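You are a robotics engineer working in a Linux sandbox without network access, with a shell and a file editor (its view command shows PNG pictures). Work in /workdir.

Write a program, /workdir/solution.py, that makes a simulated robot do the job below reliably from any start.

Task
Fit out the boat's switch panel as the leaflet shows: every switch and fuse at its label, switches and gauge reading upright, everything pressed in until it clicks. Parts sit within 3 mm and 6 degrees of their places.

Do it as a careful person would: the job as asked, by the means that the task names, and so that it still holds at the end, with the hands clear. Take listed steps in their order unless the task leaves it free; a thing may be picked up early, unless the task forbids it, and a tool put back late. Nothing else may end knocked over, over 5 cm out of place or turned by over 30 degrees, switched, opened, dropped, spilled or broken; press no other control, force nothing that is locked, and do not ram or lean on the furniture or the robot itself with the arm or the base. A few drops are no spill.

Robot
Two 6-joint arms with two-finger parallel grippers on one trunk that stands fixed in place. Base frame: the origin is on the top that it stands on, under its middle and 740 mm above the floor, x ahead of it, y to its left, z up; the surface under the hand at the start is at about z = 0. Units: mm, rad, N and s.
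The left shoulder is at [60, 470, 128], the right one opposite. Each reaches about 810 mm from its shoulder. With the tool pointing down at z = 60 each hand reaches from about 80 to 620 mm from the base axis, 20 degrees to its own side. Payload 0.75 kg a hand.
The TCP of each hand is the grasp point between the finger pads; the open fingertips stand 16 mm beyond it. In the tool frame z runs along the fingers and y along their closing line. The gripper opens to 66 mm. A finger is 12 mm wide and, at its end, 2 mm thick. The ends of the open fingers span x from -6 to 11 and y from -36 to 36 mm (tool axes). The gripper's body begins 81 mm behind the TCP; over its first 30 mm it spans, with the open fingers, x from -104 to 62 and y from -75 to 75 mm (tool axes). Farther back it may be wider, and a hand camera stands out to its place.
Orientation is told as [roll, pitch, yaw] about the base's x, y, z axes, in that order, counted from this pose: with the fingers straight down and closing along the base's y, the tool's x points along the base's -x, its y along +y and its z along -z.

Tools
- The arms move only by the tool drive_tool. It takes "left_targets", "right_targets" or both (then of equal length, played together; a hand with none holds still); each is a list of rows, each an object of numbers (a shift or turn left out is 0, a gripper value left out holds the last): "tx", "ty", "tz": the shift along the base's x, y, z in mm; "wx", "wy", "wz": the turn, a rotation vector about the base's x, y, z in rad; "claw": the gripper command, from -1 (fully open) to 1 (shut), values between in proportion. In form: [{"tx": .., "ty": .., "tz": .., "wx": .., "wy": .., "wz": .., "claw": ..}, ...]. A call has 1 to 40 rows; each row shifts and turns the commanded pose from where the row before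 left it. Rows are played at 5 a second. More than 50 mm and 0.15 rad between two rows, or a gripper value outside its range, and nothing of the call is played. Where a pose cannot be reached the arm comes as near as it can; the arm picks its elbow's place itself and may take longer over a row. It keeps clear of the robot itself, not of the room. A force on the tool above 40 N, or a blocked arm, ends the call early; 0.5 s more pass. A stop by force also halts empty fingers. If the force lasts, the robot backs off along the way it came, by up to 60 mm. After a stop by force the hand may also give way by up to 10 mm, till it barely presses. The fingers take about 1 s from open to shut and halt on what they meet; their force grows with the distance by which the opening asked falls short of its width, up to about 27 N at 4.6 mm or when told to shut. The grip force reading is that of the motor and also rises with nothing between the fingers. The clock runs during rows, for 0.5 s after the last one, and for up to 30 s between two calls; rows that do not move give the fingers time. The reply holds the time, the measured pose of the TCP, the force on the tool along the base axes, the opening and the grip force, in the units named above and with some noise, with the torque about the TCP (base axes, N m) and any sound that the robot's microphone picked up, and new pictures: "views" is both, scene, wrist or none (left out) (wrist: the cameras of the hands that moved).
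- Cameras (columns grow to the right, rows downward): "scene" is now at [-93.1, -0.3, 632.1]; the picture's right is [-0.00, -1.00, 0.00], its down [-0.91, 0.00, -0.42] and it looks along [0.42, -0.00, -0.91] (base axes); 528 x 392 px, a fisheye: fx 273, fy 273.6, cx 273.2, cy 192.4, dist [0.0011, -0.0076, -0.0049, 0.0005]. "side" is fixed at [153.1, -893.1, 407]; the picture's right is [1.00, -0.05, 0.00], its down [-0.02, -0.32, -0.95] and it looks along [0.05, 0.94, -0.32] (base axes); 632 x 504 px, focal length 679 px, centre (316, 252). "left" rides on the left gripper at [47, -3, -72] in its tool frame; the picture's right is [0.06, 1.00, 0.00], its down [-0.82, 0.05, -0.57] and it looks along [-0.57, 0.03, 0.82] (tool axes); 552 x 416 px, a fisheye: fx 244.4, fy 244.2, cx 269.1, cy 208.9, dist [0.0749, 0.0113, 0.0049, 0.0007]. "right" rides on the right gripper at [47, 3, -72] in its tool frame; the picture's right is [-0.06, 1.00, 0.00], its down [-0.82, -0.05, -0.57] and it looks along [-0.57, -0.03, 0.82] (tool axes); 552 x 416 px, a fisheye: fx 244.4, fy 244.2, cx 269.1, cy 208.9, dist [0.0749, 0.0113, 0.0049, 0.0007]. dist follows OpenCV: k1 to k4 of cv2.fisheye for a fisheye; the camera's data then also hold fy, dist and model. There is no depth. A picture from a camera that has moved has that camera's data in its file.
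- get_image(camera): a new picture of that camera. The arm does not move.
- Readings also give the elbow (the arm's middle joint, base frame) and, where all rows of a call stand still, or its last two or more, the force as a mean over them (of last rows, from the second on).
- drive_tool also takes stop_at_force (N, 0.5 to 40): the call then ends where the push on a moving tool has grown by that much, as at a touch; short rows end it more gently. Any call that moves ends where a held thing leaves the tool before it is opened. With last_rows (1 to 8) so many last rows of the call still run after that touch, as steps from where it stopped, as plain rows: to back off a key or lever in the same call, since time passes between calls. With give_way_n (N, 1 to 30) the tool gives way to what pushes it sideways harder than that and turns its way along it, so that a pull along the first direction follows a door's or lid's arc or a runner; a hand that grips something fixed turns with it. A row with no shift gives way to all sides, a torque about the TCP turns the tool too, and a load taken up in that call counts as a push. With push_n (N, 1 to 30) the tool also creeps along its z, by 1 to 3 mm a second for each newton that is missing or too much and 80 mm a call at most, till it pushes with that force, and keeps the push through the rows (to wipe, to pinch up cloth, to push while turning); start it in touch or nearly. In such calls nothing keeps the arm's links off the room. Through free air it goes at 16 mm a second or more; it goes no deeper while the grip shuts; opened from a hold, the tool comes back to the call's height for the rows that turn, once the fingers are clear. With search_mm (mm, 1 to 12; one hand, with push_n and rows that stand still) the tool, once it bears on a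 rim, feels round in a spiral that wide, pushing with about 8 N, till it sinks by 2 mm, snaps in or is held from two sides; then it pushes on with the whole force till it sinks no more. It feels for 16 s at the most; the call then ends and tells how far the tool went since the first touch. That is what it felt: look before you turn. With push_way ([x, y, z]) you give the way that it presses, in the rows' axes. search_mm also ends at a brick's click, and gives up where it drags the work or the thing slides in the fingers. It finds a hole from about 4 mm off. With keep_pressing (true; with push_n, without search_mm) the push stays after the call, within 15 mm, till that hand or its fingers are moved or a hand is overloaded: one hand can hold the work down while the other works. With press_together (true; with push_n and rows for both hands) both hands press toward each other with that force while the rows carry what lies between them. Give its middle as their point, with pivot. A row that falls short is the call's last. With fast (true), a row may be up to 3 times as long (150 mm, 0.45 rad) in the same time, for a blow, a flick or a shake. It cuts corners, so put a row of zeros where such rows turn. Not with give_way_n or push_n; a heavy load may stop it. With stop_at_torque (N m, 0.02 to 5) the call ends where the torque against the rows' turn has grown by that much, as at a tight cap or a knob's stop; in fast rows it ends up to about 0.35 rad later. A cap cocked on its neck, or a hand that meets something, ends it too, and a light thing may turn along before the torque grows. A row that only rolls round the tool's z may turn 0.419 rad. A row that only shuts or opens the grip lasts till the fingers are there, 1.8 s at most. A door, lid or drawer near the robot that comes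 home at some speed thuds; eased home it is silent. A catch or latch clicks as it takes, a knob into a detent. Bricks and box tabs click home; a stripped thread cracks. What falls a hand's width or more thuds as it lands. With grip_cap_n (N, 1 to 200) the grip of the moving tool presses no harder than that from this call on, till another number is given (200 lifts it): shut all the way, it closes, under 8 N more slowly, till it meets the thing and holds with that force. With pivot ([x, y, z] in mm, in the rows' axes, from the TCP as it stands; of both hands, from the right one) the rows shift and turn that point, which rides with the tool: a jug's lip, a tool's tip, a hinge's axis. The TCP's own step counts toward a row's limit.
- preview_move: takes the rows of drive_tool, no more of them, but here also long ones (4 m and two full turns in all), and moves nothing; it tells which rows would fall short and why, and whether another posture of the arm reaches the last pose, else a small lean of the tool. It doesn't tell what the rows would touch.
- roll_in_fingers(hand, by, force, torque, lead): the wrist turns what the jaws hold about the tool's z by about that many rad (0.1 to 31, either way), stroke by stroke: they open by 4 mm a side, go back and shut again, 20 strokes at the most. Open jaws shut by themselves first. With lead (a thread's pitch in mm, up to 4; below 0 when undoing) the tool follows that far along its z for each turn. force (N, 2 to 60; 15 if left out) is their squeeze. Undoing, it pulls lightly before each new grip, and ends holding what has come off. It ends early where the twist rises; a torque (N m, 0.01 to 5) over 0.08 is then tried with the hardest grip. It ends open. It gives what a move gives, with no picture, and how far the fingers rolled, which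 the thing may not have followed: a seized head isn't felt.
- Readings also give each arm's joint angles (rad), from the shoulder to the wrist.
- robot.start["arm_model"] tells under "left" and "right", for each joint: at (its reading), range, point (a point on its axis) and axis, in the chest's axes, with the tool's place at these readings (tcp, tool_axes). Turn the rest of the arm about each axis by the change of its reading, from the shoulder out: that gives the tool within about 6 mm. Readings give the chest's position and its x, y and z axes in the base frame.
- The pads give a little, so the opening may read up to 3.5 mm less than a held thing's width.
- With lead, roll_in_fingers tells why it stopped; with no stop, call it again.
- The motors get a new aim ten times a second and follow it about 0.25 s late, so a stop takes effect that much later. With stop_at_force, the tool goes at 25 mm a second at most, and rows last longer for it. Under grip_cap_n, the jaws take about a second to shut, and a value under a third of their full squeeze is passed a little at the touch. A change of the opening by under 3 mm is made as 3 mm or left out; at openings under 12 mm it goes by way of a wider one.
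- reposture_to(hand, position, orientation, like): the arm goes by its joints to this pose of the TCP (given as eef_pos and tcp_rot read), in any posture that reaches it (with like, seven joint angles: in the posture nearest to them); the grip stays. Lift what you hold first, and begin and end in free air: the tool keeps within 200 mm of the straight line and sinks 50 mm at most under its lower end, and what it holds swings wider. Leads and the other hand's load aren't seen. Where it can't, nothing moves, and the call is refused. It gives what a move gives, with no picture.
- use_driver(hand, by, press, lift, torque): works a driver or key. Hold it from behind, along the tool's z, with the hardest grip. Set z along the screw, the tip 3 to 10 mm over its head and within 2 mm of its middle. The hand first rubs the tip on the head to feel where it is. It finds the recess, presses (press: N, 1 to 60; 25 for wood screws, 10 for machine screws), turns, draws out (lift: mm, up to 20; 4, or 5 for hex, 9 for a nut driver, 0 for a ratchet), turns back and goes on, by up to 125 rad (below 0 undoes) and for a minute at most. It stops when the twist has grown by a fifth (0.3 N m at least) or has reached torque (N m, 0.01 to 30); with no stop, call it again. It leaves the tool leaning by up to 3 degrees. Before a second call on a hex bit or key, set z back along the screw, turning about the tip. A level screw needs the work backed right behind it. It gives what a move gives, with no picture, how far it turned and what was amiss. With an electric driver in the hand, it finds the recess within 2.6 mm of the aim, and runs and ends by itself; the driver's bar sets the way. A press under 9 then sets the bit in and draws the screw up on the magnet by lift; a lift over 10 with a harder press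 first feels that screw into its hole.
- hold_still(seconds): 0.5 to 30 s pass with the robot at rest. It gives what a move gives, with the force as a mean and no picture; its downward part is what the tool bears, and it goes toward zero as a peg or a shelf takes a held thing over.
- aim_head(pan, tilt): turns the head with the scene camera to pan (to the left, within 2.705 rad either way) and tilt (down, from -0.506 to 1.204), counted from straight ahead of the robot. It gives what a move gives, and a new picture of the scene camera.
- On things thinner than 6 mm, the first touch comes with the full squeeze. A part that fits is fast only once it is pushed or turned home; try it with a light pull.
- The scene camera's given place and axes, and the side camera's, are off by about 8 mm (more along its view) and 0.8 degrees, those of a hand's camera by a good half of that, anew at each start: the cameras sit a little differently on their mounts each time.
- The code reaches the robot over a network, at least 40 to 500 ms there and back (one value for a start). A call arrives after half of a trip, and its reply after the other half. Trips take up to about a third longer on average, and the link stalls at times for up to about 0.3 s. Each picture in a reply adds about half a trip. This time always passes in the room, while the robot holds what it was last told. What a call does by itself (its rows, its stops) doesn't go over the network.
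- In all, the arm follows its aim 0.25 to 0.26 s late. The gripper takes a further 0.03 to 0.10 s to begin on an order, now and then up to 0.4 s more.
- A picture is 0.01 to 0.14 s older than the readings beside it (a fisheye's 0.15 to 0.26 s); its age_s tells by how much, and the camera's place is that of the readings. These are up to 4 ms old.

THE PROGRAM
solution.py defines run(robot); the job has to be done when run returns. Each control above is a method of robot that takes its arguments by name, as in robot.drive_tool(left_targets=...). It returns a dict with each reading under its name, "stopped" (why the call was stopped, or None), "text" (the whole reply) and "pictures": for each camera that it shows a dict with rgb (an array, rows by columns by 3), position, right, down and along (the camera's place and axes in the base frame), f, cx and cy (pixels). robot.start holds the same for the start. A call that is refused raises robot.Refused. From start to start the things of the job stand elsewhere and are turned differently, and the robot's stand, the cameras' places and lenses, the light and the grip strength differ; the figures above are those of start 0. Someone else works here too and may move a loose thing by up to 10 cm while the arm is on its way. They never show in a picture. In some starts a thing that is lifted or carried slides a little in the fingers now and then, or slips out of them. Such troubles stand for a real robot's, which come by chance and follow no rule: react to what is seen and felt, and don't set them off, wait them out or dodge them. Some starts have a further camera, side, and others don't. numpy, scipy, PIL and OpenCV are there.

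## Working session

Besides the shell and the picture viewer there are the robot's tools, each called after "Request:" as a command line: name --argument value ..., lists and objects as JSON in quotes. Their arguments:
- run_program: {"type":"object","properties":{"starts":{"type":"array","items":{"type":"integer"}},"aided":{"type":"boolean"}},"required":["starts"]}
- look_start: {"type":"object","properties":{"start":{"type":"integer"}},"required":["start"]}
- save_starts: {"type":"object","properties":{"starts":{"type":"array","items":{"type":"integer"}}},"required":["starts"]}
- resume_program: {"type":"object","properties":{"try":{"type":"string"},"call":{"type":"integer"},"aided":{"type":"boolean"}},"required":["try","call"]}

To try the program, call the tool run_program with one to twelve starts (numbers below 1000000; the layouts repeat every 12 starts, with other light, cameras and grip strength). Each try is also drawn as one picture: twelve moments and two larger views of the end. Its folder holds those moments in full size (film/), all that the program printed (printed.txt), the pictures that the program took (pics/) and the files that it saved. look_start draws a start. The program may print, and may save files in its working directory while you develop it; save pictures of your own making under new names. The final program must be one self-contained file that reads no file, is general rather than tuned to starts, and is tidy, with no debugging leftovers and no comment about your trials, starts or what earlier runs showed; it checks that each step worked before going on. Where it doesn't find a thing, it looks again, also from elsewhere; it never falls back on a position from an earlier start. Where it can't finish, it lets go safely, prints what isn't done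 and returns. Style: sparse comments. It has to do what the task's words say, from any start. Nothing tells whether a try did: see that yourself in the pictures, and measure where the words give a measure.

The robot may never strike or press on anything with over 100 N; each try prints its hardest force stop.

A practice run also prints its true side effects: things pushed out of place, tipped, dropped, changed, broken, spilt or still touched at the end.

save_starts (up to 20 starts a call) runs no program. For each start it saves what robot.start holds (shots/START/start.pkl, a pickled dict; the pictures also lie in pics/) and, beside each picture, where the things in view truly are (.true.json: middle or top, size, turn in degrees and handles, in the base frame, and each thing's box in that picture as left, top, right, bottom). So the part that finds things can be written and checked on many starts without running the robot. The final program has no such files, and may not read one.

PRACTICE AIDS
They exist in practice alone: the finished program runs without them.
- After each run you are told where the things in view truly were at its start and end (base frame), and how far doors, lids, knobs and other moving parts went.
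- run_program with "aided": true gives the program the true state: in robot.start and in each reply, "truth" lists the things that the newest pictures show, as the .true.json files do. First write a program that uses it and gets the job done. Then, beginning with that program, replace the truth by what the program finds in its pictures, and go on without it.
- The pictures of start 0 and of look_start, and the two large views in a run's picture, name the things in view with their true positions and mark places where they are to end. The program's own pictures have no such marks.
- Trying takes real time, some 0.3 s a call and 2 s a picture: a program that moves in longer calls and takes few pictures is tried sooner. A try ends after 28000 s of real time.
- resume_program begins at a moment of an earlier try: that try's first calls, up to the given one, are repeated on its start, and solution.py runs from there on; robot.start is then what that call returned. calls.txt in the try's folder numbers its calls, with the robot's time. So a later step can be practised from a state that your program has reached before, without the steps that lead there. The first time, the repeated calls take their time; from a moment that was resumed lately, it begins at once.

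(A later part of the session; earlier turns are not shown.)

Request:
run_program --starts '[0]' --aided true

```text
start 0: the program ran to its end; ended at 35 s after 16 calls; force stops 0; side effects: none; picture: runs/003_start0/film.png
truly, at the start (base frame, mm): red rocker switch middle [89.0, 114.0, 18.0], turned -53.0 degrees; white rocker switch middle [100.0, 169.0, 18.0], turned -85.0 degrees; blue rocker switch middle [118.0, 238.0, 18.0], turned -56.0 degrees; green rocker switch middle [321.0, 84.0, 18.0], turned -105.0 degrees; yellow rocker switch middle [329.0, 135.0, 18.0], turned -108.0 degrees; orange fuse middle [214.0, -266.0, 17.0], turned -94.0 degrees; purple fuse middle [281.0, -271.0, 17.0], turned -94.0 degrees; red fuse middle [146.0, -262.0, 17.0], turned -94.0 degrees; yellow fuse middle [248.0, -269.0, 17.0], turned -94.0 degrees; blue fuse middle [180.0, -264.0, 17.0], turned -94.0 degrees; volt gauge middle [164.0, -344.0, 17.0], turned -104.0 degrees; power outlet middle [223.0, -339.0, 20.0], turned -101.0 degrees; rubber dust cap middle [336.0, -349.0, 12.0], turned -66.0 degrees; switch panel leaflet middle [488.0, -34.0, 133.0], turned -96.0 degrees; fuse stand middle [214.0, -266.0, 7.0], turned -4.0 degrees
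truly, at the end (base frame, mm): red rocker switch middle [89.0, 114.0, 18.0], turned -53.0 degrees; white rocker switch middle [100.0, 169.0, 18.0], turned -85.0 degrees; blue rocker switch middle [118.0, 238.0, 18.0], turned -56.0 degrees; green rocker switch middle [321.0, 84.0, 18.0], turned -105.0 degrees; yellow rocker switch middle [329.0, 135.0, 18.0], turned -108.0 degrees; orange fuse middle [214.0, -266.0, 17.0], turned -94.0 degrees; purple fuse middle [281.0, -271.0, 17.0], turned -94.0 degrees; red fuse middle [146.0, -262.0, 17.0], turned -94.0 degrees; yellow fuse middle [248.0, -269.0, 17.0], turned -94.0 degrees; blue fuse middle [180.0, -264.0, 17.0], turned -94.0 degrees; volt gauge middle [164.0, -344.0, 17.0], turned -104.0 degrees; power outlet middle [223.0, -339.0, 20.0], turned -101.0 degrees; rubber dust cap middle [336.0, -349.0, 12.0], turned -66.0 degrees; fuse stand middle [214.0, -266.0, 7.0], turned -4.0 degrees; switch panel leaflet middle [488.0, -34.0, 133.0], turned -96.0 degrees
.29, -6.22]
right_torque: [0.06, -0.4, 0.04]
right_grip_width: 66.1
right_grip_force: 0.0
right_joint angles: [0.414, -0.176, 0.0, 1.88, 0.003, 1.456, 0.415]
right_elbow: [66.1, -468.0, 434.1]
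right joints allow a turn about the tool's z of: [2.618, -3.491]
chest position: [0.0, -0.1, 128.1]
chest axes: [[1.0, 0.0, 0.0], [0.0, 1.0, 0.0], [0.0, 0.0, 1.0]]
head pan, tilt: [-0.003, 1.136]
[{'name': 'red rocker switch', 'centre': [89.0, 114.0, 18.0], 'size': [24.0, 44.0, 35.0], 'yaw': -53.0, 'tilt': 0, 'foot_top_z': [0.0, 35.0]}, {'name': 'white rocker switch', 'centre': [100.0, 169.0, 18.0], 'size': [24.0, 44.0, 35.0], 'yaw': -85.0, 'tilt': 0, 'foot_top_z': [0.0, 35.0]}, {'name': 'blue rocker switch', 'centre': [118.0, 238.0, 18.0], 'size': [24.0, 44.0, 35.0], 'yaw': -56.0, 'tilt': 0, 'foot_top_z': [0.0, 35.0]}, {'name': 'green rocker switch', 'centre': [321.0, 84.0, 18.0], 'size': [24.0, 44.0, 35.0], 'yaw': -105.0, 'tilt': 0, 'foot_top_z': [0.0, 35.0]}, {'name': 'yellow rocker switch', 'centre': [329.0, 135.0, 18.0], 'size': [24.0, 44.0, 35.0], 'yaw': -108.0, 'tilt': 0, 'foot_top_z': [0.0, 35.0]}, {'name': 'orange fuse', 'centre': [214.0, -266.0, 17.0], 'size': [19.0, 5.0, 19.0], 'yaw': -94.0, 'tilt': 0, 'foot_top_z': [7.0, 26.0]}, {'name': 'purple fuse', 'centre': [281.0, -271.0, 17.0], 'size': [19.0, 5.0, 19.0], 'yaw': -94.0, 'tilt': 0, 'foot_top_z': [7.0, 26.0]}, {'name': 'red fuse', 'centre': [146.0, -262.0, 17.0], 'size': [19.0, 5.0, 19.0], 'yaw': -94.0, 'tilt': 0, 'foot_top_z': [7.0, 26.0]}, {'name': 'yellow fuse', 'centre': [248.0, -269.0, 17.0], 'size': [19.0, 5.0, 19.0], 'yaw': -94.0, 'tilt': 0, 'foot_top_z': [7.0, 26.0]}, {'name': 'blue fuse', 'centre': [180.0, -264.0, 17.0], 'size': [19.0, 5.0, 19.0], 'yaw': -94.0, 'tilt': 0, 'foot_top_z': [7.0, 26.0]}, {'name': 'volt gauge', 'centre': [164.0, -344.0, 17.0], 'size': [36.0, 36.0, 34.0], 'yaw': -104.0, 'tilt': 0, 'foot_top_z': [0.0, 34.0]}, {'name': 'power outlet', 'centre': [223.0, -339.0, 20.0], 'size':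 [36.0, 36.0, 39.0], 'yaw': -101.0, 'tilt': 0, 'foot_top_z': [0.0, 39.0]}, {'name': 'rubber dust cap', 'centre': [336.0, -349.0, 12.0], 'size': [30.0, 30.0, 23.0], 'yaw': -66.0, 'tilt': 0, 'foot_top_z': [0.0, 23.0]}, {'name': 'switch panel leaflet', 'centre': [488.0, -34.0, 133.0], 'size': [420.0, 193.0, 265.0], 'yaw': -96.0, 'tilt': 0, 'foot_top_z': [0.0, 265.0]}, {'name': 'fuse stand', 'centre': [214.0, -266.0, 7.0], 'size': [180.0, 50.0, 14.0], 'yaw': -4.0, 'tilt': 0, 'foot_top_z': [0.0, 14.0]}]
```

```bash
cd /workdir; ls runs/003_start0 runs/003_start0/pics; head -60 runs/003_start0/printed.txt; cat > mont.py <<'EOF'
import sys,cv2,numpy as np,glob
def mont(files,out,cols=3,scale=1.0,rot=False):
    ims=[]
    for f in files:
        im=cv2.imread(f) if isinstance(f,str) else f
        if rot: im=im[::-1,::-1].copy()
        im=cv2.resize(im,None,fx=scale,fy=scale,interpolation=cv2.INTER_CUBIC if scale>1 else cv2.INTER_AREA)
        if isinstance(f,str): cv2.putText(im,f.split('/')[-1][:-4],(3,14),0,0.5,(0,255,255),1)
        ims.append(im)
    H=max(i.shape[0] for i in ims); W=max(i.shape[1] for i in ims)
    ims=[cv2.copyMakeBorder(i,0,H-i.shape[0],0,W-i.shape[1],0) for i in ims]
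    while len(ims)%cols: ims.append(np.zeros_like(ims[0]))
    cv2.imwrite(out,np.vstack([np.hstack(ims[i:i+cols]) for i in range(0,len(ims),cols)]))
if __name__=='__main__':
    mont(sys.argv[5:],sys.argv[1],int(sys.argv[2]),float(sys.argv[3]),sys.argv[4]=='1')
EOF
P=runs/003_start0/pics; python3 mont.py v/a.png 3 1.2 1 $P/00[1-5]_left.png $P/010_right.png $P/011_right.png
```

```text
runs/003_start0:
calls.txt
film
film.png
pics
printed.txt
solution.py

runs/003_start0/pics:
000_left.json
000_left.png
000_right.json
000_right.png
000_scene.json
000_scene.png
000_side.json
000_side.png
001_left.json
001_left.png
002_left.json
002_left.png
003_left.json
003_left.png
005_left.json
005_left.png
006_left.json
006_left.png
007_left.json
007_left.png
009_left.json
009_left.png
010_left.json
010_left.png
011_left.json
011_left.png
013_right.json
013_right.png
014_right.json
014_right.png
015_right.json
015_right.png
017_right.json
017_right.png
018_right.json
018_right.png
019_right.json
019_right.png
021_right.json
021_right.png
021_scene.json
021_scene.png
left [380, 90, 260] (0, -0.3, 0)
time: 1.9
left_eef_pos: [380.4, 87.2, 253.9]
left_tcp_rot: [0.007, -0.284, -0.007]
left_ft_force: [13.5, -18.8, 9.1]
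left_mean force: [12.32, -17.38, 8.57]
left_torque: [0.15, 0.27, 0.05]
left_grip_width: 66.1
left_grip_force: 0.0
left_joint angles: [0.969, 0.407, 0.0, 0.942, -0.237, 1.63, 0.927]
left_elbow: [158.0, 327.0, 379.8]
right_eef_pos: [336.3, -355.4, 288.9]
right_tcp_rot: [-0.005, 0.01, 0.0]
right_ft_force: [4.1, 1.9, 3.6]
right_mean force: [4.18, 1.92, 4.13]
right_torque: [-0.21, 0.3, -0.02]
right_grip_width: 66.1
right_grip_force: 0.1
right_joint angles: [0.394, -0.175, 0.0, 1.562, -0.002, 1.766, 0.393]
right_elbow: [66.1, -466.8, 434.0]
left joints allow a turn about the tool's z of: [3.84, -2.094]
chest position: [0.0, -0.1, 128.1]
chest axes: [[1.0, 0.0, 0.0], [0.0, 1.0, 0.0], [0.0, 0.0, 1.0]]
head pan, tilt: [-0.003, 1.136]
left [400, 100, 220] (0, -0.3, 0)
time: 3.6
left_eef_pos: [399.4, 100.9, 219.8]
left_tcp_rot: [0.002, -0.297, 0.001]
left_ft_force: [12.6, -16.2, 5.0]
left_mean force: [12.1, -16.5, 5.62]
left_torque: [0.25, 0.18, 0.11]
left_grip_width: 66.1
left_grip_force: 0.0
left_joint angles: [0.922, 0.375, 0.0, 1.112, -0.237, 1.477, 0.923]
left_elbow: [160.0, 337.9, 385.1]
right_eef_pos: [336.3, -355.4, 288.8]
right_tcp_rot: [-0.005, 0.01, 0.0]
right_ft_force: [3.6, 2.2, 3.0]
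right_mean force: [3.36, 1.77, 4.07]
right_torque: [-0.15, 0.28, 0.0]
right_grip_width: 66.1
right_grip_force: 0.0
right_joint angles: [0.394, -0.175, 0.0, 1.562, -0.002, 1.766, 0.393]
right_elbow: [66.1, -466.8, 434.0]
left joints allow a turn about the tool's z of: [3.84, -2.094]
chest position: [0.0, -0.1, 128.1]
chest axes: [[1.0, 0.0, 0.0], [0.0, 1.0, 0.0], [0.0, 0.0, 1.0]]
head pan, tilt: [-0.003, 1.136]
left [390, -30, 220] (0, -0.3, 0)
time: 5.2
left_eef_pos: [391.2, 9.3, 223.9]
left_tcp_rot: [-0.007, -0.306, -0.002]
left_ft_force: [-6.5, 10.3, -2.9]
left_torque: [-0.12, 0.05, -0.07]
left_grip_width: 66.1
left_grip_force: 0.0
left_joint angles: [1.037, 0.836, 0.0, 0.29, -0.267, 1.841, 0.939]
left_elbow: [193.0, 244.1, 284.9]
left hand out of reach, approached as far as the arm can: row 3 (row 3: the arm is stretched; short by 5.0 mm and 0.0 rad)
right_eef_pos: [336.3, -355.4, 288.7][ WARN:0@0.065] global loadsave.cpp:275 findDecoder imread_('runs/003_start0/pics/010_right.png'): can't open/read file: check file path/integrity
Traceback (most recent call last):
  File "/workdir/mont.py", line 15, in <module>
    mont(sys.argv[5:],sys.argv[1],int(sys.argv[2]),float(sys.argv[3]),sys.argv[4]=='1')
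    ~~~~^^^^^^^^^^^^^^^^^^^^^^^^^^^^^^^^^^^^^^^^^^^^^^^^^^^^^^^^^^^^^^^^^^^^^^^^^^^^^^^
  File "/workdir/mont.py", line 6, in mont
    if rot: im=im[::-1,::-1].copy()
               ~~^^^^^^^^^^^
TypeError: 'NoneType' object is not subscriptable
```

View /workdir/v/a.png

```text
The path /workdir/v/a.png does not exist. Please provide a valid path.
```

```bash
cd /workdir; P=runs/003_start0/pics; python3 mont.py v/a.png 3 1.2 1 $P/00[1-6]_left.png $P/013_right.png $P/014_right.png; python3 mont.py v/b.png 3 1.2 1 $P/007_left.png $P/009_left.png $P/010_left.png $P/01[5-9]_right.png; cat runs/003_start0/calls.txt | cut -c1-200 | head -20
```

```text
1 1.9 s drive_tool
2 3.6 s drive_tool
3 5.2 s drive_tool
4 7.7 s drive_tool
5 9.8 s drive_tool
6 12.3 s drive_tool
7 14.3 s drive_tool
8 17.1 s drive_tool
9 19.6 s drive_tool
10 22.1 s drive_tool
11 24.2 s drive_tool
12 26.6 s drive_tool
13 28.7 s drive_tool
14 30.6 s drive_tool
15 32.7 s drive_tool
16 34.9 s drive_tool
```

View /workdir/v/a.png

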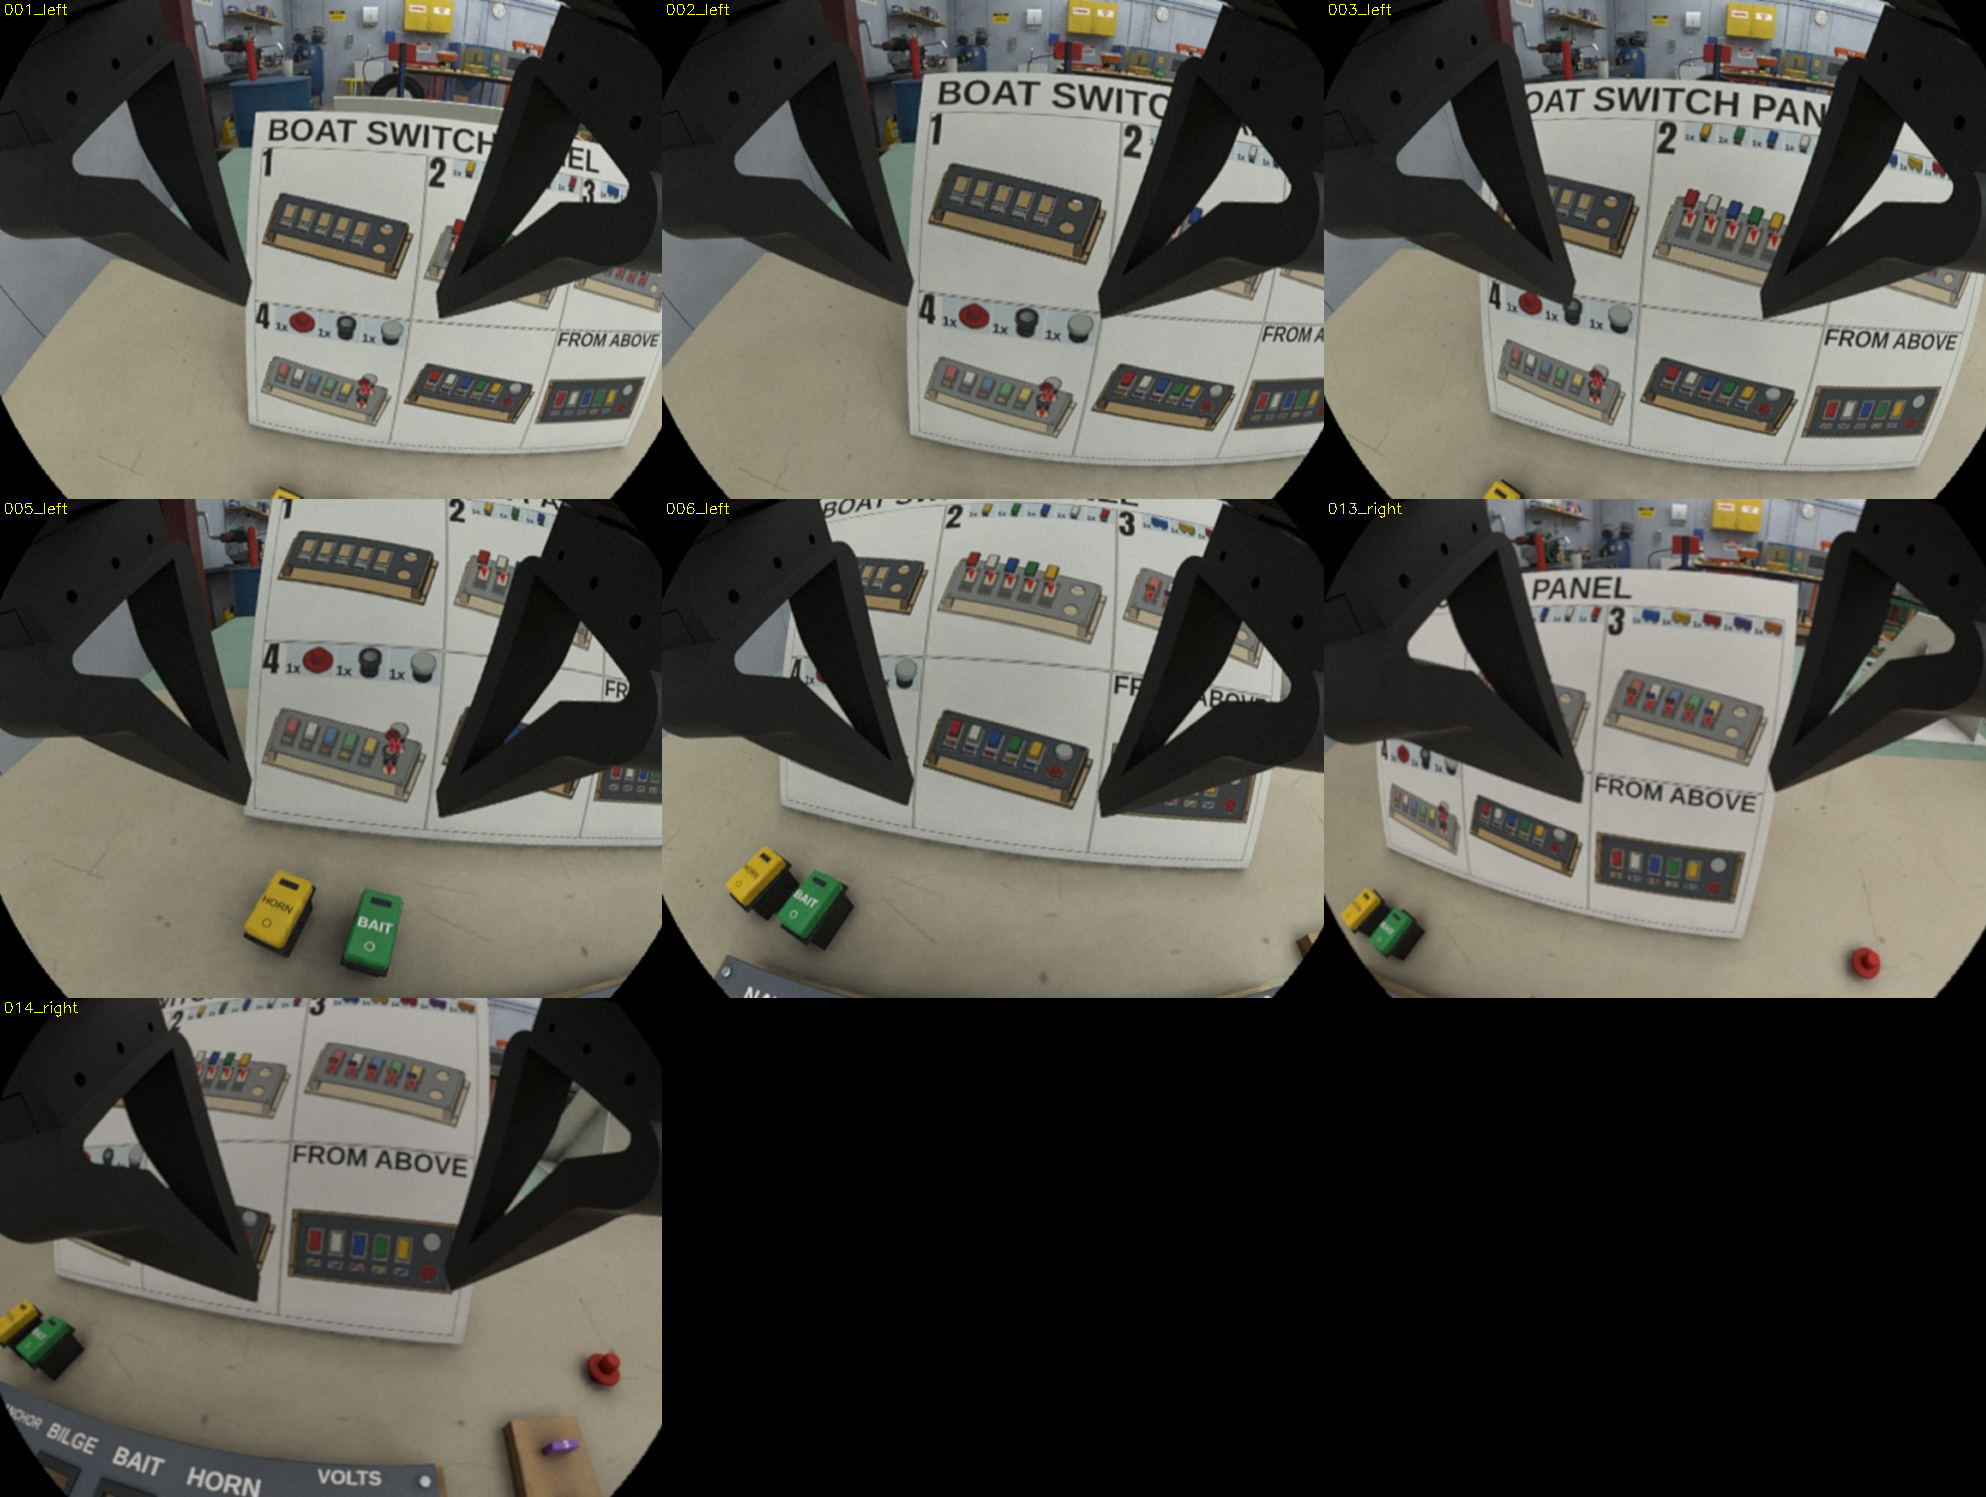

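View /workdir/v/b.png

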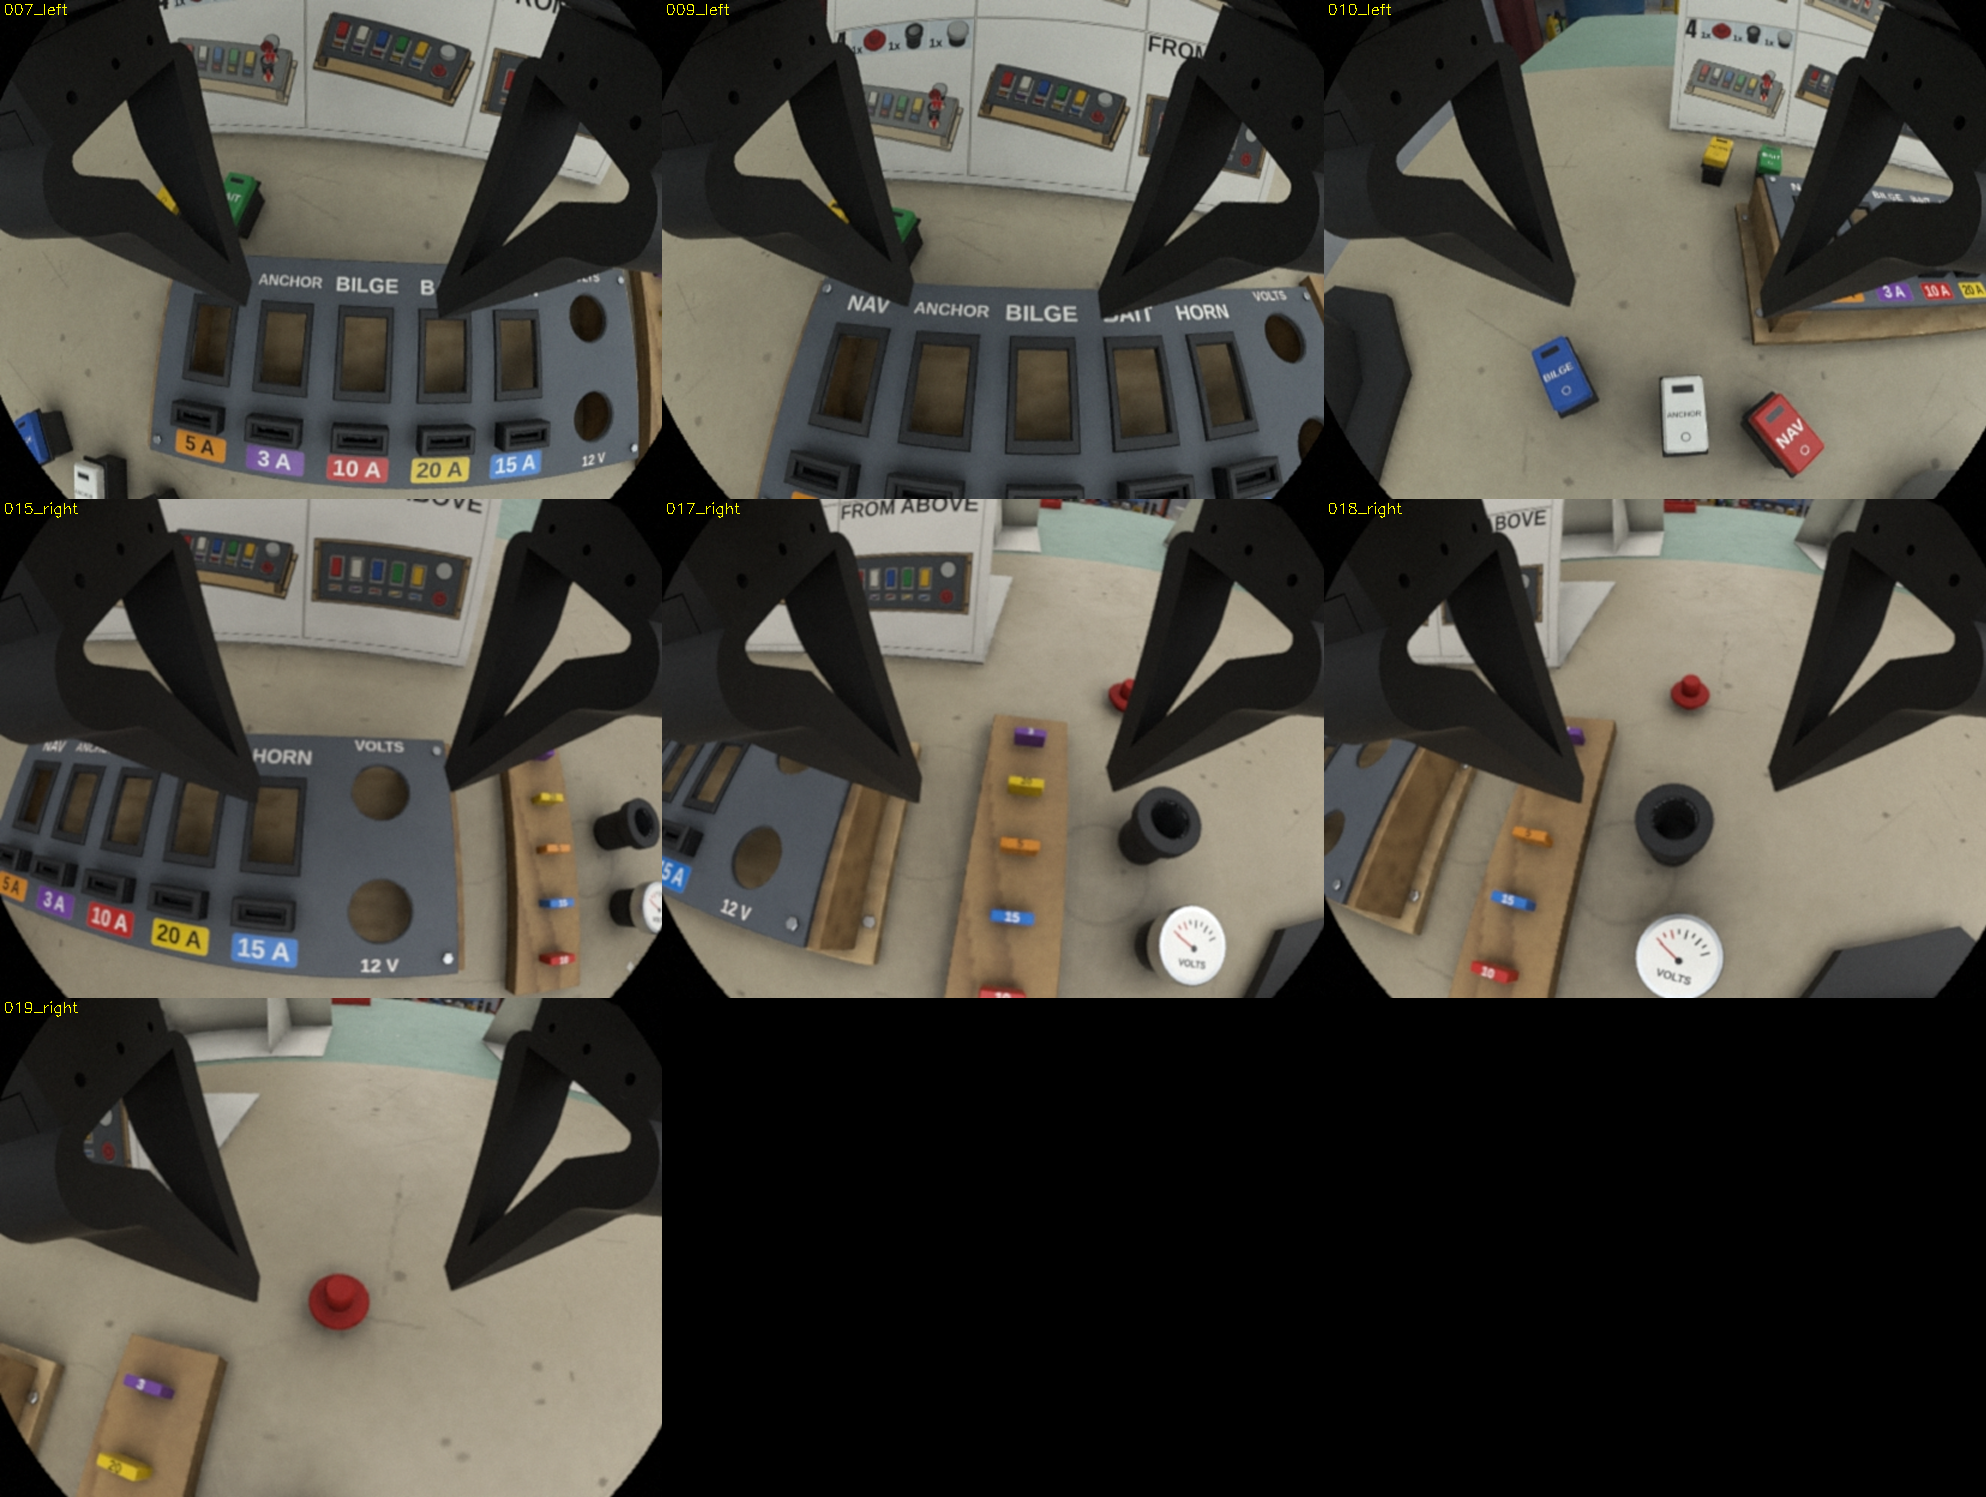

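Request:
save_starts --starts '[12,13,14,15,16,17,18,19,20,21,22,23,28,40,52,24,36,30,33,31]'

```text
shots/12: start.pkl, pics/000_scene.true.json, pics/000_right.true.json, pics/000_left.true.json, pics/000_side.true.json
shots/13: start.pkl, pics/000_scene.true.json, pics/000_right.true.json, pics/000_left.true.json, pics/000_side.true.json
shots/14: start.pkl, pics/000_scene.true.json, pics/000_right.true.json, pics/000_left.true.json, pics/000_side.true.json
shots/15: start.pkl, pics/000_scene.true.json, pics/000_right.true.json, pics/000_left.true.json, pics/000_side.true.json
shots/16: start.pkl, pics/000_scene.true.json, pics/000_right.true.json, pics/000_left.true.json, pics/000_side.true.json
shots/17: start.pkl, pics/000_scene.true.json, pics/000_right.true.json, pics/000_left.true.json, pics/000_side.true.json
shots/18: start.pkl, pics/000_scene.true.json, pics/000_right.true.json, pics/000_left.true.json, pics/000_side.true.json
shots/19: start.pkl, pics/000_scene.true.json, pics/000_right.true.json, pics/000_left.true.json, pics/000_side.true.json
shots/20: start.pkl, pics/000_scene.true.json, pics/000_right.true.json, pics/000_left.true.json, pics/000_side.true.json
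shots/21: start.pkl, pics/000_scene.true.json, pics/000_right.true.json, pics/000_left.true.json, pics/000_side.true.json
shots/22: start.pkl, pics/000_scene.true.json, pics/000_right.true.json, pics/000_left.true.json, pics/000_side.true.json
shots/23: start.pkl, pics/000_scene.true.json, pics/000_right.true.json, pics/000_left.true.json, pics/000_side.true.json
shots/28: start.pkl, pics/000_scene.true.json, pics/000_right.true.json, pics/000_left.true.json, pics/000_side.true.json
shots/40: start.pkl, pics/000_scene.true.json, pics/000_right.true.json, pics/000_left.true.json, pics/000_side.true.json
shots/52: start.pkl, pics/000_scene.true.json, pics/000_right.true.json, pics/000_left.true.json, pics/000_side.true.json
shots/24: start.pkl, pics/000_scene.true.json, pics/000_right.true.json, pics/000_left.true.json, pics/000_side.true.json
shots/36: start.pkl, pics/000_scene.true.json, pics/000_right.true.json, pics/000_left.true.json, pics/000_side.true.json
shots/30: start.pkl, pics/000_scene.true.json, pics/000_right.true.json, pics/000_left.true.json, pics/000_side.true.json
shots/33: start.pkl, pics/000_scene.true.json, pics/000_right.true.json, pics/000_left.true.json, pics/000_side.true.json
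shots/31: start.pkl, pics/000_scene.true.json, pics/000_right.true.json, pics/000_left.true.json, pics/000_side.true.json
```

```bash
cd /workdir; python3 -c "
import json,glob,pickle,numpy as np
for s in sorted(int(x.split('/')[1]) for x in glob.glob('shots/*')):
    T={}
    for f in glob.glob(f'shots/{s}/pics/*.true.json'):
        for t in json.load(open(f))['things']: T[t['name']]=t
    d=pickle.load(open(f'shots/{s}/start.pkl','rb'))
    P=d['pictures']
    print(s,s%12,T['red rocker switch']['centre'][:2],T['power outlet']['centre'],[(n,t['tilt']) for n,t in T.items() if t['tilt']],d['arm_model']['left']['point'][0],d['arm_model']['right']['point'][0],P['scene']['position'],d['head pan, tilt'],'side' in P,P['left']['f'],P['left']['rgb'].shape[:2],P['scene']['f'],P['scene']['rgb'].shape[:2], P['left'].get('model'))
"
```

```text
0 0 [89.0, 114.0] [223.0, -339.0, 20.0] [] [60.0, 470.0, -48.0] [60.0, -470.0, -48.0] [-9.310e+01 -3.000e-01  6.321e+02] [-0.003, 1.136] True 244.4 (416, 552) 273.0 (392, 528) fisheye
1 1 [134.0, 267.0] [162.0, -354.0, 20.0] [] [60.0, 470.0, -48.0] [60.0, -470.0, -48.0] [-1.003e+02  4.000e-01  6.324e+02] [0.007, 1.201] True 244.4 (416, 552) 273.0 (392, 528) fisheye
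2 2 [162.0, 300.0] [174.0, -234.0, 20.0] [] [60.0, 470.0, -48.0] [60.0, -470.0, -48.0] [-96.5 -13.8 636.3] [-0.215, 1.136] True 244.4 (416, 552) 273.0 (392, 528) fisheye
3 3 [35.0, 196.0] [100.0, -312.0, 20.0] [] [60.0, 470.0, -48.0] [60.0, -470.0, -48.0] [-109.8  -32.4  632.4] [-0.574, 1.201] True 244.4 (416, 552) 273.0 (392, 528) fisheye
4 4 [62.0, 230.0] [156.0, -345.0, 17.0] [('power outlet', 83)] [60.0, 470.0, -48.0] [60.0, -470.0, -48.0] [-101.1  -14.3  633.1] [-0.237, 1.19] True 244.4 (416, 552) 273.0 (392, 528) fisheye
5 5 [47.0, 262.0] [84.0, -320.0, 20.0] [] [60.0, 470.0, -48.0] [60.0, -470.0, -48.0] [-100.6    6.5  632.4] [0.11, 1.201] True 244.4 (416, 552) 273.0 (392, 528) fisheye
6 6 [291.0, -181.0] [163.0, 285.0, 20.0] [] [60.0, 470.0, -48.0] [60.0, -470.0, -48.0] [-104.7  -22.7  632.4] [-0.389, 1.201] True 244.4 (416, 552) 273.0 (392, 528) fisheye
7 7 [43.0, 233.0] [210.0, -326.0, 20.0] [] [60.0, 470.0, -48.0] [60.0, -470.0, -48.0] [-91.4 -31.1 645.9] [-0.424, 1.0] True 244.4 (416, 552) 273.0 (392, 528) fisheye
8 8 [24.0, 207.0] [54.0, -269.0, 20.0] [] [60.0, 470.0, -48.0] [60.0, -470.0, -48.0] [-76.7  -4.3 655.6] [-0.051, 0.88] True 244.4 (416, 552) 273.0 (392, 528) fisheye
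9 9 [190.0, -283.0] [-5.0, 226.0, 20.0] [] [60.0, 470.0, -48.0] [60.0, -470.0, -48.0] [-92.3  -2.6 638.7] [-0.038, 1.101] True 244.4 (416, 552) 273.0 (392, 528) fisheye
10 10 [69.0, 167.0] [299.0, -260.0, 20.0] [] [60.0, 470.0, -48.0] [60.0, -470.0, -48.0] [-100.8   -7.9  632.4] [-0.133, 1.201] True 244.4 (416, 552) 273.0 (392, 528) fisheye
11 11 [49.0, 226.0] [210.0, -378.0, 20.0] [] [60.0, 470.0, -48.0] [60.0, -470.0, -48.0] [-102.7  -16.8  632.4] [-0.284, 1.201] True 244.4 (416, 552) 273.0 (392, 528) fisheye
12 0 [89.0, 114.0] [223.0, -339.0, 20.0] [] [60.0, 470.0, -48.0] [60.0, -470.0, -48.0] [-102.7  -16.8  632.4] [-0.284, 1.201] True 244.4 (416, 552) 273.0 (392, 528) fisheye
13 1 [134.0, 267.0] [162.0, -354.0, 20.0] [] [60.0, 470.0, -48.0] [60.0, -470.0, -48.0] [-110.9  -34.   632.4] [-0.606, 1.201] True 244.4 (416, 552) 273.0 (392, 528) fisheye
14 2 [162.0, 300.0] [174.0, -234.0, 20.0] [] [60.0, 470.0, -48.0] [60.0, -470.0, -48.0] [-79.4  -7.9 652.4] [-0.099, 0.918] True 244.4 (416, 552) 273.0 (392, 528) fisheye
15 3 [35.0, 196.0] [100.0, -312.0, 20.0] [] [60.0, 470.0, -48.0] [60.0, -470.0, -48.0] [-100.9    8.8  632.5] [0.15, 1.201] True 244.4 (416, 552) 273.0 (392, 528) fisheye
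16 4 [62.0, 230.0] [156.0, -345.0, 17.0] [('power outlet', 83)] [60.0, 470.0, -48.0] [60.0, -470.0, -48.0] [-82.9 -13.4 649.1] [-0.173, 0.958] True 244.4 (416, 552) 273.0 (392, 528) fisheye
17 5 [47.0, 262.0] [84.0, -320.0, 20.0] [] [60.0, 470.0, -48.0] [60.0, -470.0, -48.0] [-83.5  -5.1 647.4] [-0.066, 0.981] True 244.4 (416, 552) 273.0 (392, 528) fisheye
18 6 [291.0, -181.0] [163.0, 285.0, 20.0] [] [60.0, 470.0, -48.0] [60.0, -470.0, -48.0] [-100.7    7.1  632.4] [0.119, 1.201] True 244.4 (416, 552) 273.0 (392, 528) fisheye
19 7 [43.0, 233.0] [209.0, -327.0, 20.0] [] [60.0, 470.0, -48.0] [60.0, -470.0, -48.0] [-100.5   -5.1  632.4] [-0.086, 1.201] True 244.4 (416, 552) 273.0 (392, 528) fisheye
20 8 [24.0, 207.0] [54.0, -269.0, 20.0] [] [60.0, 470.0, -48.0] [60.0, -470.0, -48.0] [-86.5 -17.3 646.1] [-0.232, 0.998] True 244.4 (416, 552) 273.0 (392, 528) fisheye
21 9 [190.0, -283.0] [-5.0, 226.0, 20.0] [] [60.0, 470.0, -48.0] [60.0, -470.0, -48.0] [-101.6   12.4  632.4] [0.208, 1.201] True 244.4 (416, 552) 273.0 (392, 528) fisheye
22 10 [69.0, 167.0] [299.0, -260.0, 20.0] [] [60.0, 470.0, -48.0] [60.0, -470.0, -48.0] [-107.1  -27.8  632.4] [-0.485, 1.201] True 244.4 (416, 552) 273.0 (392, 528) fisheye
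23 11 [49.0, 226.0] [210.0, -378.0, 20.0] [] [60.0, 470.0, -48.0] [60.0, -470.0, -48.0] [-93.6 -22.9 640.9] [-0.33, 1.07] True 244.4 (416, 552) 273.0 (392, 528) fisheye
24 0 [89.0, 114.0] [223.0, -339.0, 20.0] [] [60.0, 470.0, -48.0] [60.0, -470.0, -48.0] [-101.1    9.4  632.4] [0.157, 1.201] True 244.4 (416, 552) 273.0 (392, 528) fisheye
28 4 [62.0, 230.0] [156.0, -345.0, 17.0] [('power outlet', 83)] [60.0, 470.0, -48.0] [60.0, -470.0, -48.0] [-107.3  -28.   632.4] [-0.489, 1.201] True 244.4 (416, 552) 273.0 (392, 528) fisheye
30 6 [291.0, -181.0] [163.0, 285.0, 20.0] [] [60.0, 470.0, -48.0] [60.0, -470.0, -48.0] [-92.5   1.6 638.5] [0.023, 1.105] True 244.4 (416, 552) 273.0 (392, 528) fisheye
31 7 [43.0, 233.0] [210.0, -326.0, 20.0] [] [60.0, 470.0, -48.0] [60.0, -470.0, -48.0] [-109.5  -32.   632.4] [-0.565, 1.201] True 244.4 (416, 552) 273.0 (392, 528) fisheye
33 9 [190.0, -283.0] [-5.0, 226.0, 20.0] [] [60.0, 470.0, -48.0] [60.0, -470.0, -48.0] [-103.8  -20.3  632.5] [-0.346, 1.201] True 244.4 (416, 552) 273.0 (392, 528) fisheye
36 0 [89.0, 114.0] [223.0, -339.0, 20.0] [] [60.0, 470.0, -48.0] [60.0, -470.0, -48.0] [-99.7  12.9 633.8] [0.213, 1.176] True 244.4 (416, 552) 273.0 (392, 528) fisheye
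40 4 [62.0, 230.0] [156.0, -345.0, 17.0] [('power outlet', 83)] [60.0, 470.0, -48.0] [60.0, -470.0, -48.0] [-100.7    7.1  632.4] [0.119, 1.201] True 244.4 (416, 552) 273.0 (392, 528) fisheye
52 4 [62.0, 230.0] [156.0, -345.0, 17.0] [('power outlet', 83)] [60.0, 470.0, -48.0] [60.0, -470.0, -48.0] [-110.1  -32.7  632.4] [-0.579, 1.201] True 244.4 (416, 552) 273.0 (392, 528) fisheye
```

```bash
cd /workdir; cat > base0.py <<'EOF'
import numpy as np, pickle, os, sys
from scipy.spatial.transform import Rotation as Rot
R0=np.diag([-1.,1,-1])
class B:
    def __init__(s,robot):
        s.robot=robot; s.r=robot.start; s.log=[('start',None,robot.start)]
        s.cmd={h:s.pose(h) for h in ('left','right')}
    def pose(s,h):
        return np.array(s.r[h+'_eef_pos']), Rot.from_euler('xyz',s.r[h+'_tcp_rot'])
    def go(s,h,p,rpy=(0,0,0),views='none',still=2,claw=None,step=35,**kw):
        p0,q0=s.cmd[h]; q=Rot.from_euler('xyz',rpy) if not isinstance(rpy,Rot) else rpy
        d=np.array(p,float)-p0; w=(q*q0.inv()).as_rotvec()
        n=int(max(np.linalg.norm(d)/step,np.linalg.norm(w)/0.12))+1
        row=dict(tx=d[0]/n,ty=d[1]/n,tz=d[2]/n,wx=w[0]/n,wy=w[1]/n,wz=w[2]/n)
        if claw is not None: row['claw']=claw
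        s.r=s.robot.drive_tool(**{h+'_targets':[row]*n+[{}]*still},views=views,**kw)
        s.cmd[h]=(np.array(p,float),q)
        s.log.append((h,(np.array(p,float),q.as_matrix()),s.r))
        if s.r['stopped'] or 'reach' in s.r['text']: print(h,p,rpy,s.r['text'])
        return s.r
    def save(s,n='log.pkl'): pickle.dump(s.log,open(n,'wb'))
EOF
cat base0.py > solution.py; cat >> solution.py <<'EOF'
def run(robot):
    print(os.getcwd(), os.path.exists('/workdir/base0.py'))
    b=B(robot); rng=np.random.default_rng(0)
    for h,c in (('left',np.array([230,40,110.])),('right',np.array([220,-130,110.]))):
        b.go(h,c); b.go(h,c); b.go(h,c)
        for ax in range(3):
            for d in [1,2,3,4,6,8,10,14,13,12,11,10,8,6,4,2,0,-4,0]:
                p=c.copy(); p[ax]+=d; b.go(h,p,still=1)
        for ax in range(3):
            for d in [1,2,3,4,6,8,7,6,5,4,2,0,-2,0]:
                w=np.zeros(3); w[ax]=d*0.01; b.go(h,c,w,still=1)
        for i in range(30):
            b.go(h,c+rng.normal(size=3)*rng.choice([1,3,8]),rng.normal(size=3)*0.01,still=int(rng.integers(0,3)))
        b.go(h,[250,300*np.sign(c[1]),200])
    b.save()
EOF
```

```text
(no output)
```

Request:
run_program --starts '[0]'

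```text
start 0: the program ran to its end; ended at 322 s after 266 calls; force stops 0; side effects: none; picture: runs/005_start0/film.png
truly, at the start (base frame, mm): red rocker switch middle [89.0, 114.0, 18.0], turned -53.0 degrees; white rocker switch middle [100.0, 169.0, 18.0], turned -85.0 degrees; blue rocker switch middle [118.0, 238.0, 18.0], turned -56.0 degrees; green rocker switch middle [321.0, 84.0, 18.0], turned -105.0 degrees; yellow rocker switch middle [329.0, 135.0, 18.0], turned -108.0 degrees; orange fuse middle [214.0, -266.0, 17.0], turned -94.0 degrees; purple fuse middle [281.0, -271.0, 17.0], turned -94.0 degrees; red fuse middle [146.0, -262.0, 17.0], turned -94.0 degrees; yellow fuse middle [248.0, -269.0, 17.0], turned -94.0 degrees; blue fuse middle [180.0, -264.0, 17.0], turned -94.0 degrees; volt gauge middle [164.0, -344.0, 17.0], turned -104.0 degrees; power outlet middle [223.0, -339.0, 20.0], turned -101.0 degrees; rubber dust cap middle [336.0, -349.0, 12.0], turned -66.0 degrees; switch panel leaflet middle [488.0, -34.0, 133.0], turned -96.0 degrees; fuse stand middle [214.0, -266.0, 7.0], turned -4.0 degrees
truly, at the end (base frame, mm): red rocker switch middle [89.0, 114.0, 18.0], turned -53.0 degrees; white rocker switch middle [100.0, 169.0, 18.0], turned -85.0 degrees; blue rocker switch middle [118.0, 238.0, 18.0], turned -56.0 degrees; green rocker switch middle [321.0, 84.0, 18.0], turned -105.0 degrees; yellow rocker switch middle [329.0, 135.0, 18.0], turned -108.0 degrees; orange fuse middle [214.0, -266.0, 17.0], turned -94.0 degrees; purple fuse middle [281.0, -271.0, 17.0], turned -94.0 degrees; red fuse middle [146.0, -262.0, 17.0], turned -94.0 degrees; yellow fuse middle [248.0, -269.0, 17.0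], turned -94.0 degrees; blue fuse middle [180.0, -264.0, 17.0], turned -94.0 degrees; volt gauge middle [164.0, -344.0, 17.0], turned -104.0 degrees; power outlet middle [223.0, -339.0, 20.0], turned -101.0 degrees; rubber dust cap middle [336.0, -349.0, 12.0], turned -66.0 degrees; fuse stand middle [214.0, -266.0, 7.0], turned -4.0 degrees; switch panel leaflet middle [488.0, -34.0, 133.0], turned -96.0 degrees
/workdir/runs/005_start0 True
```

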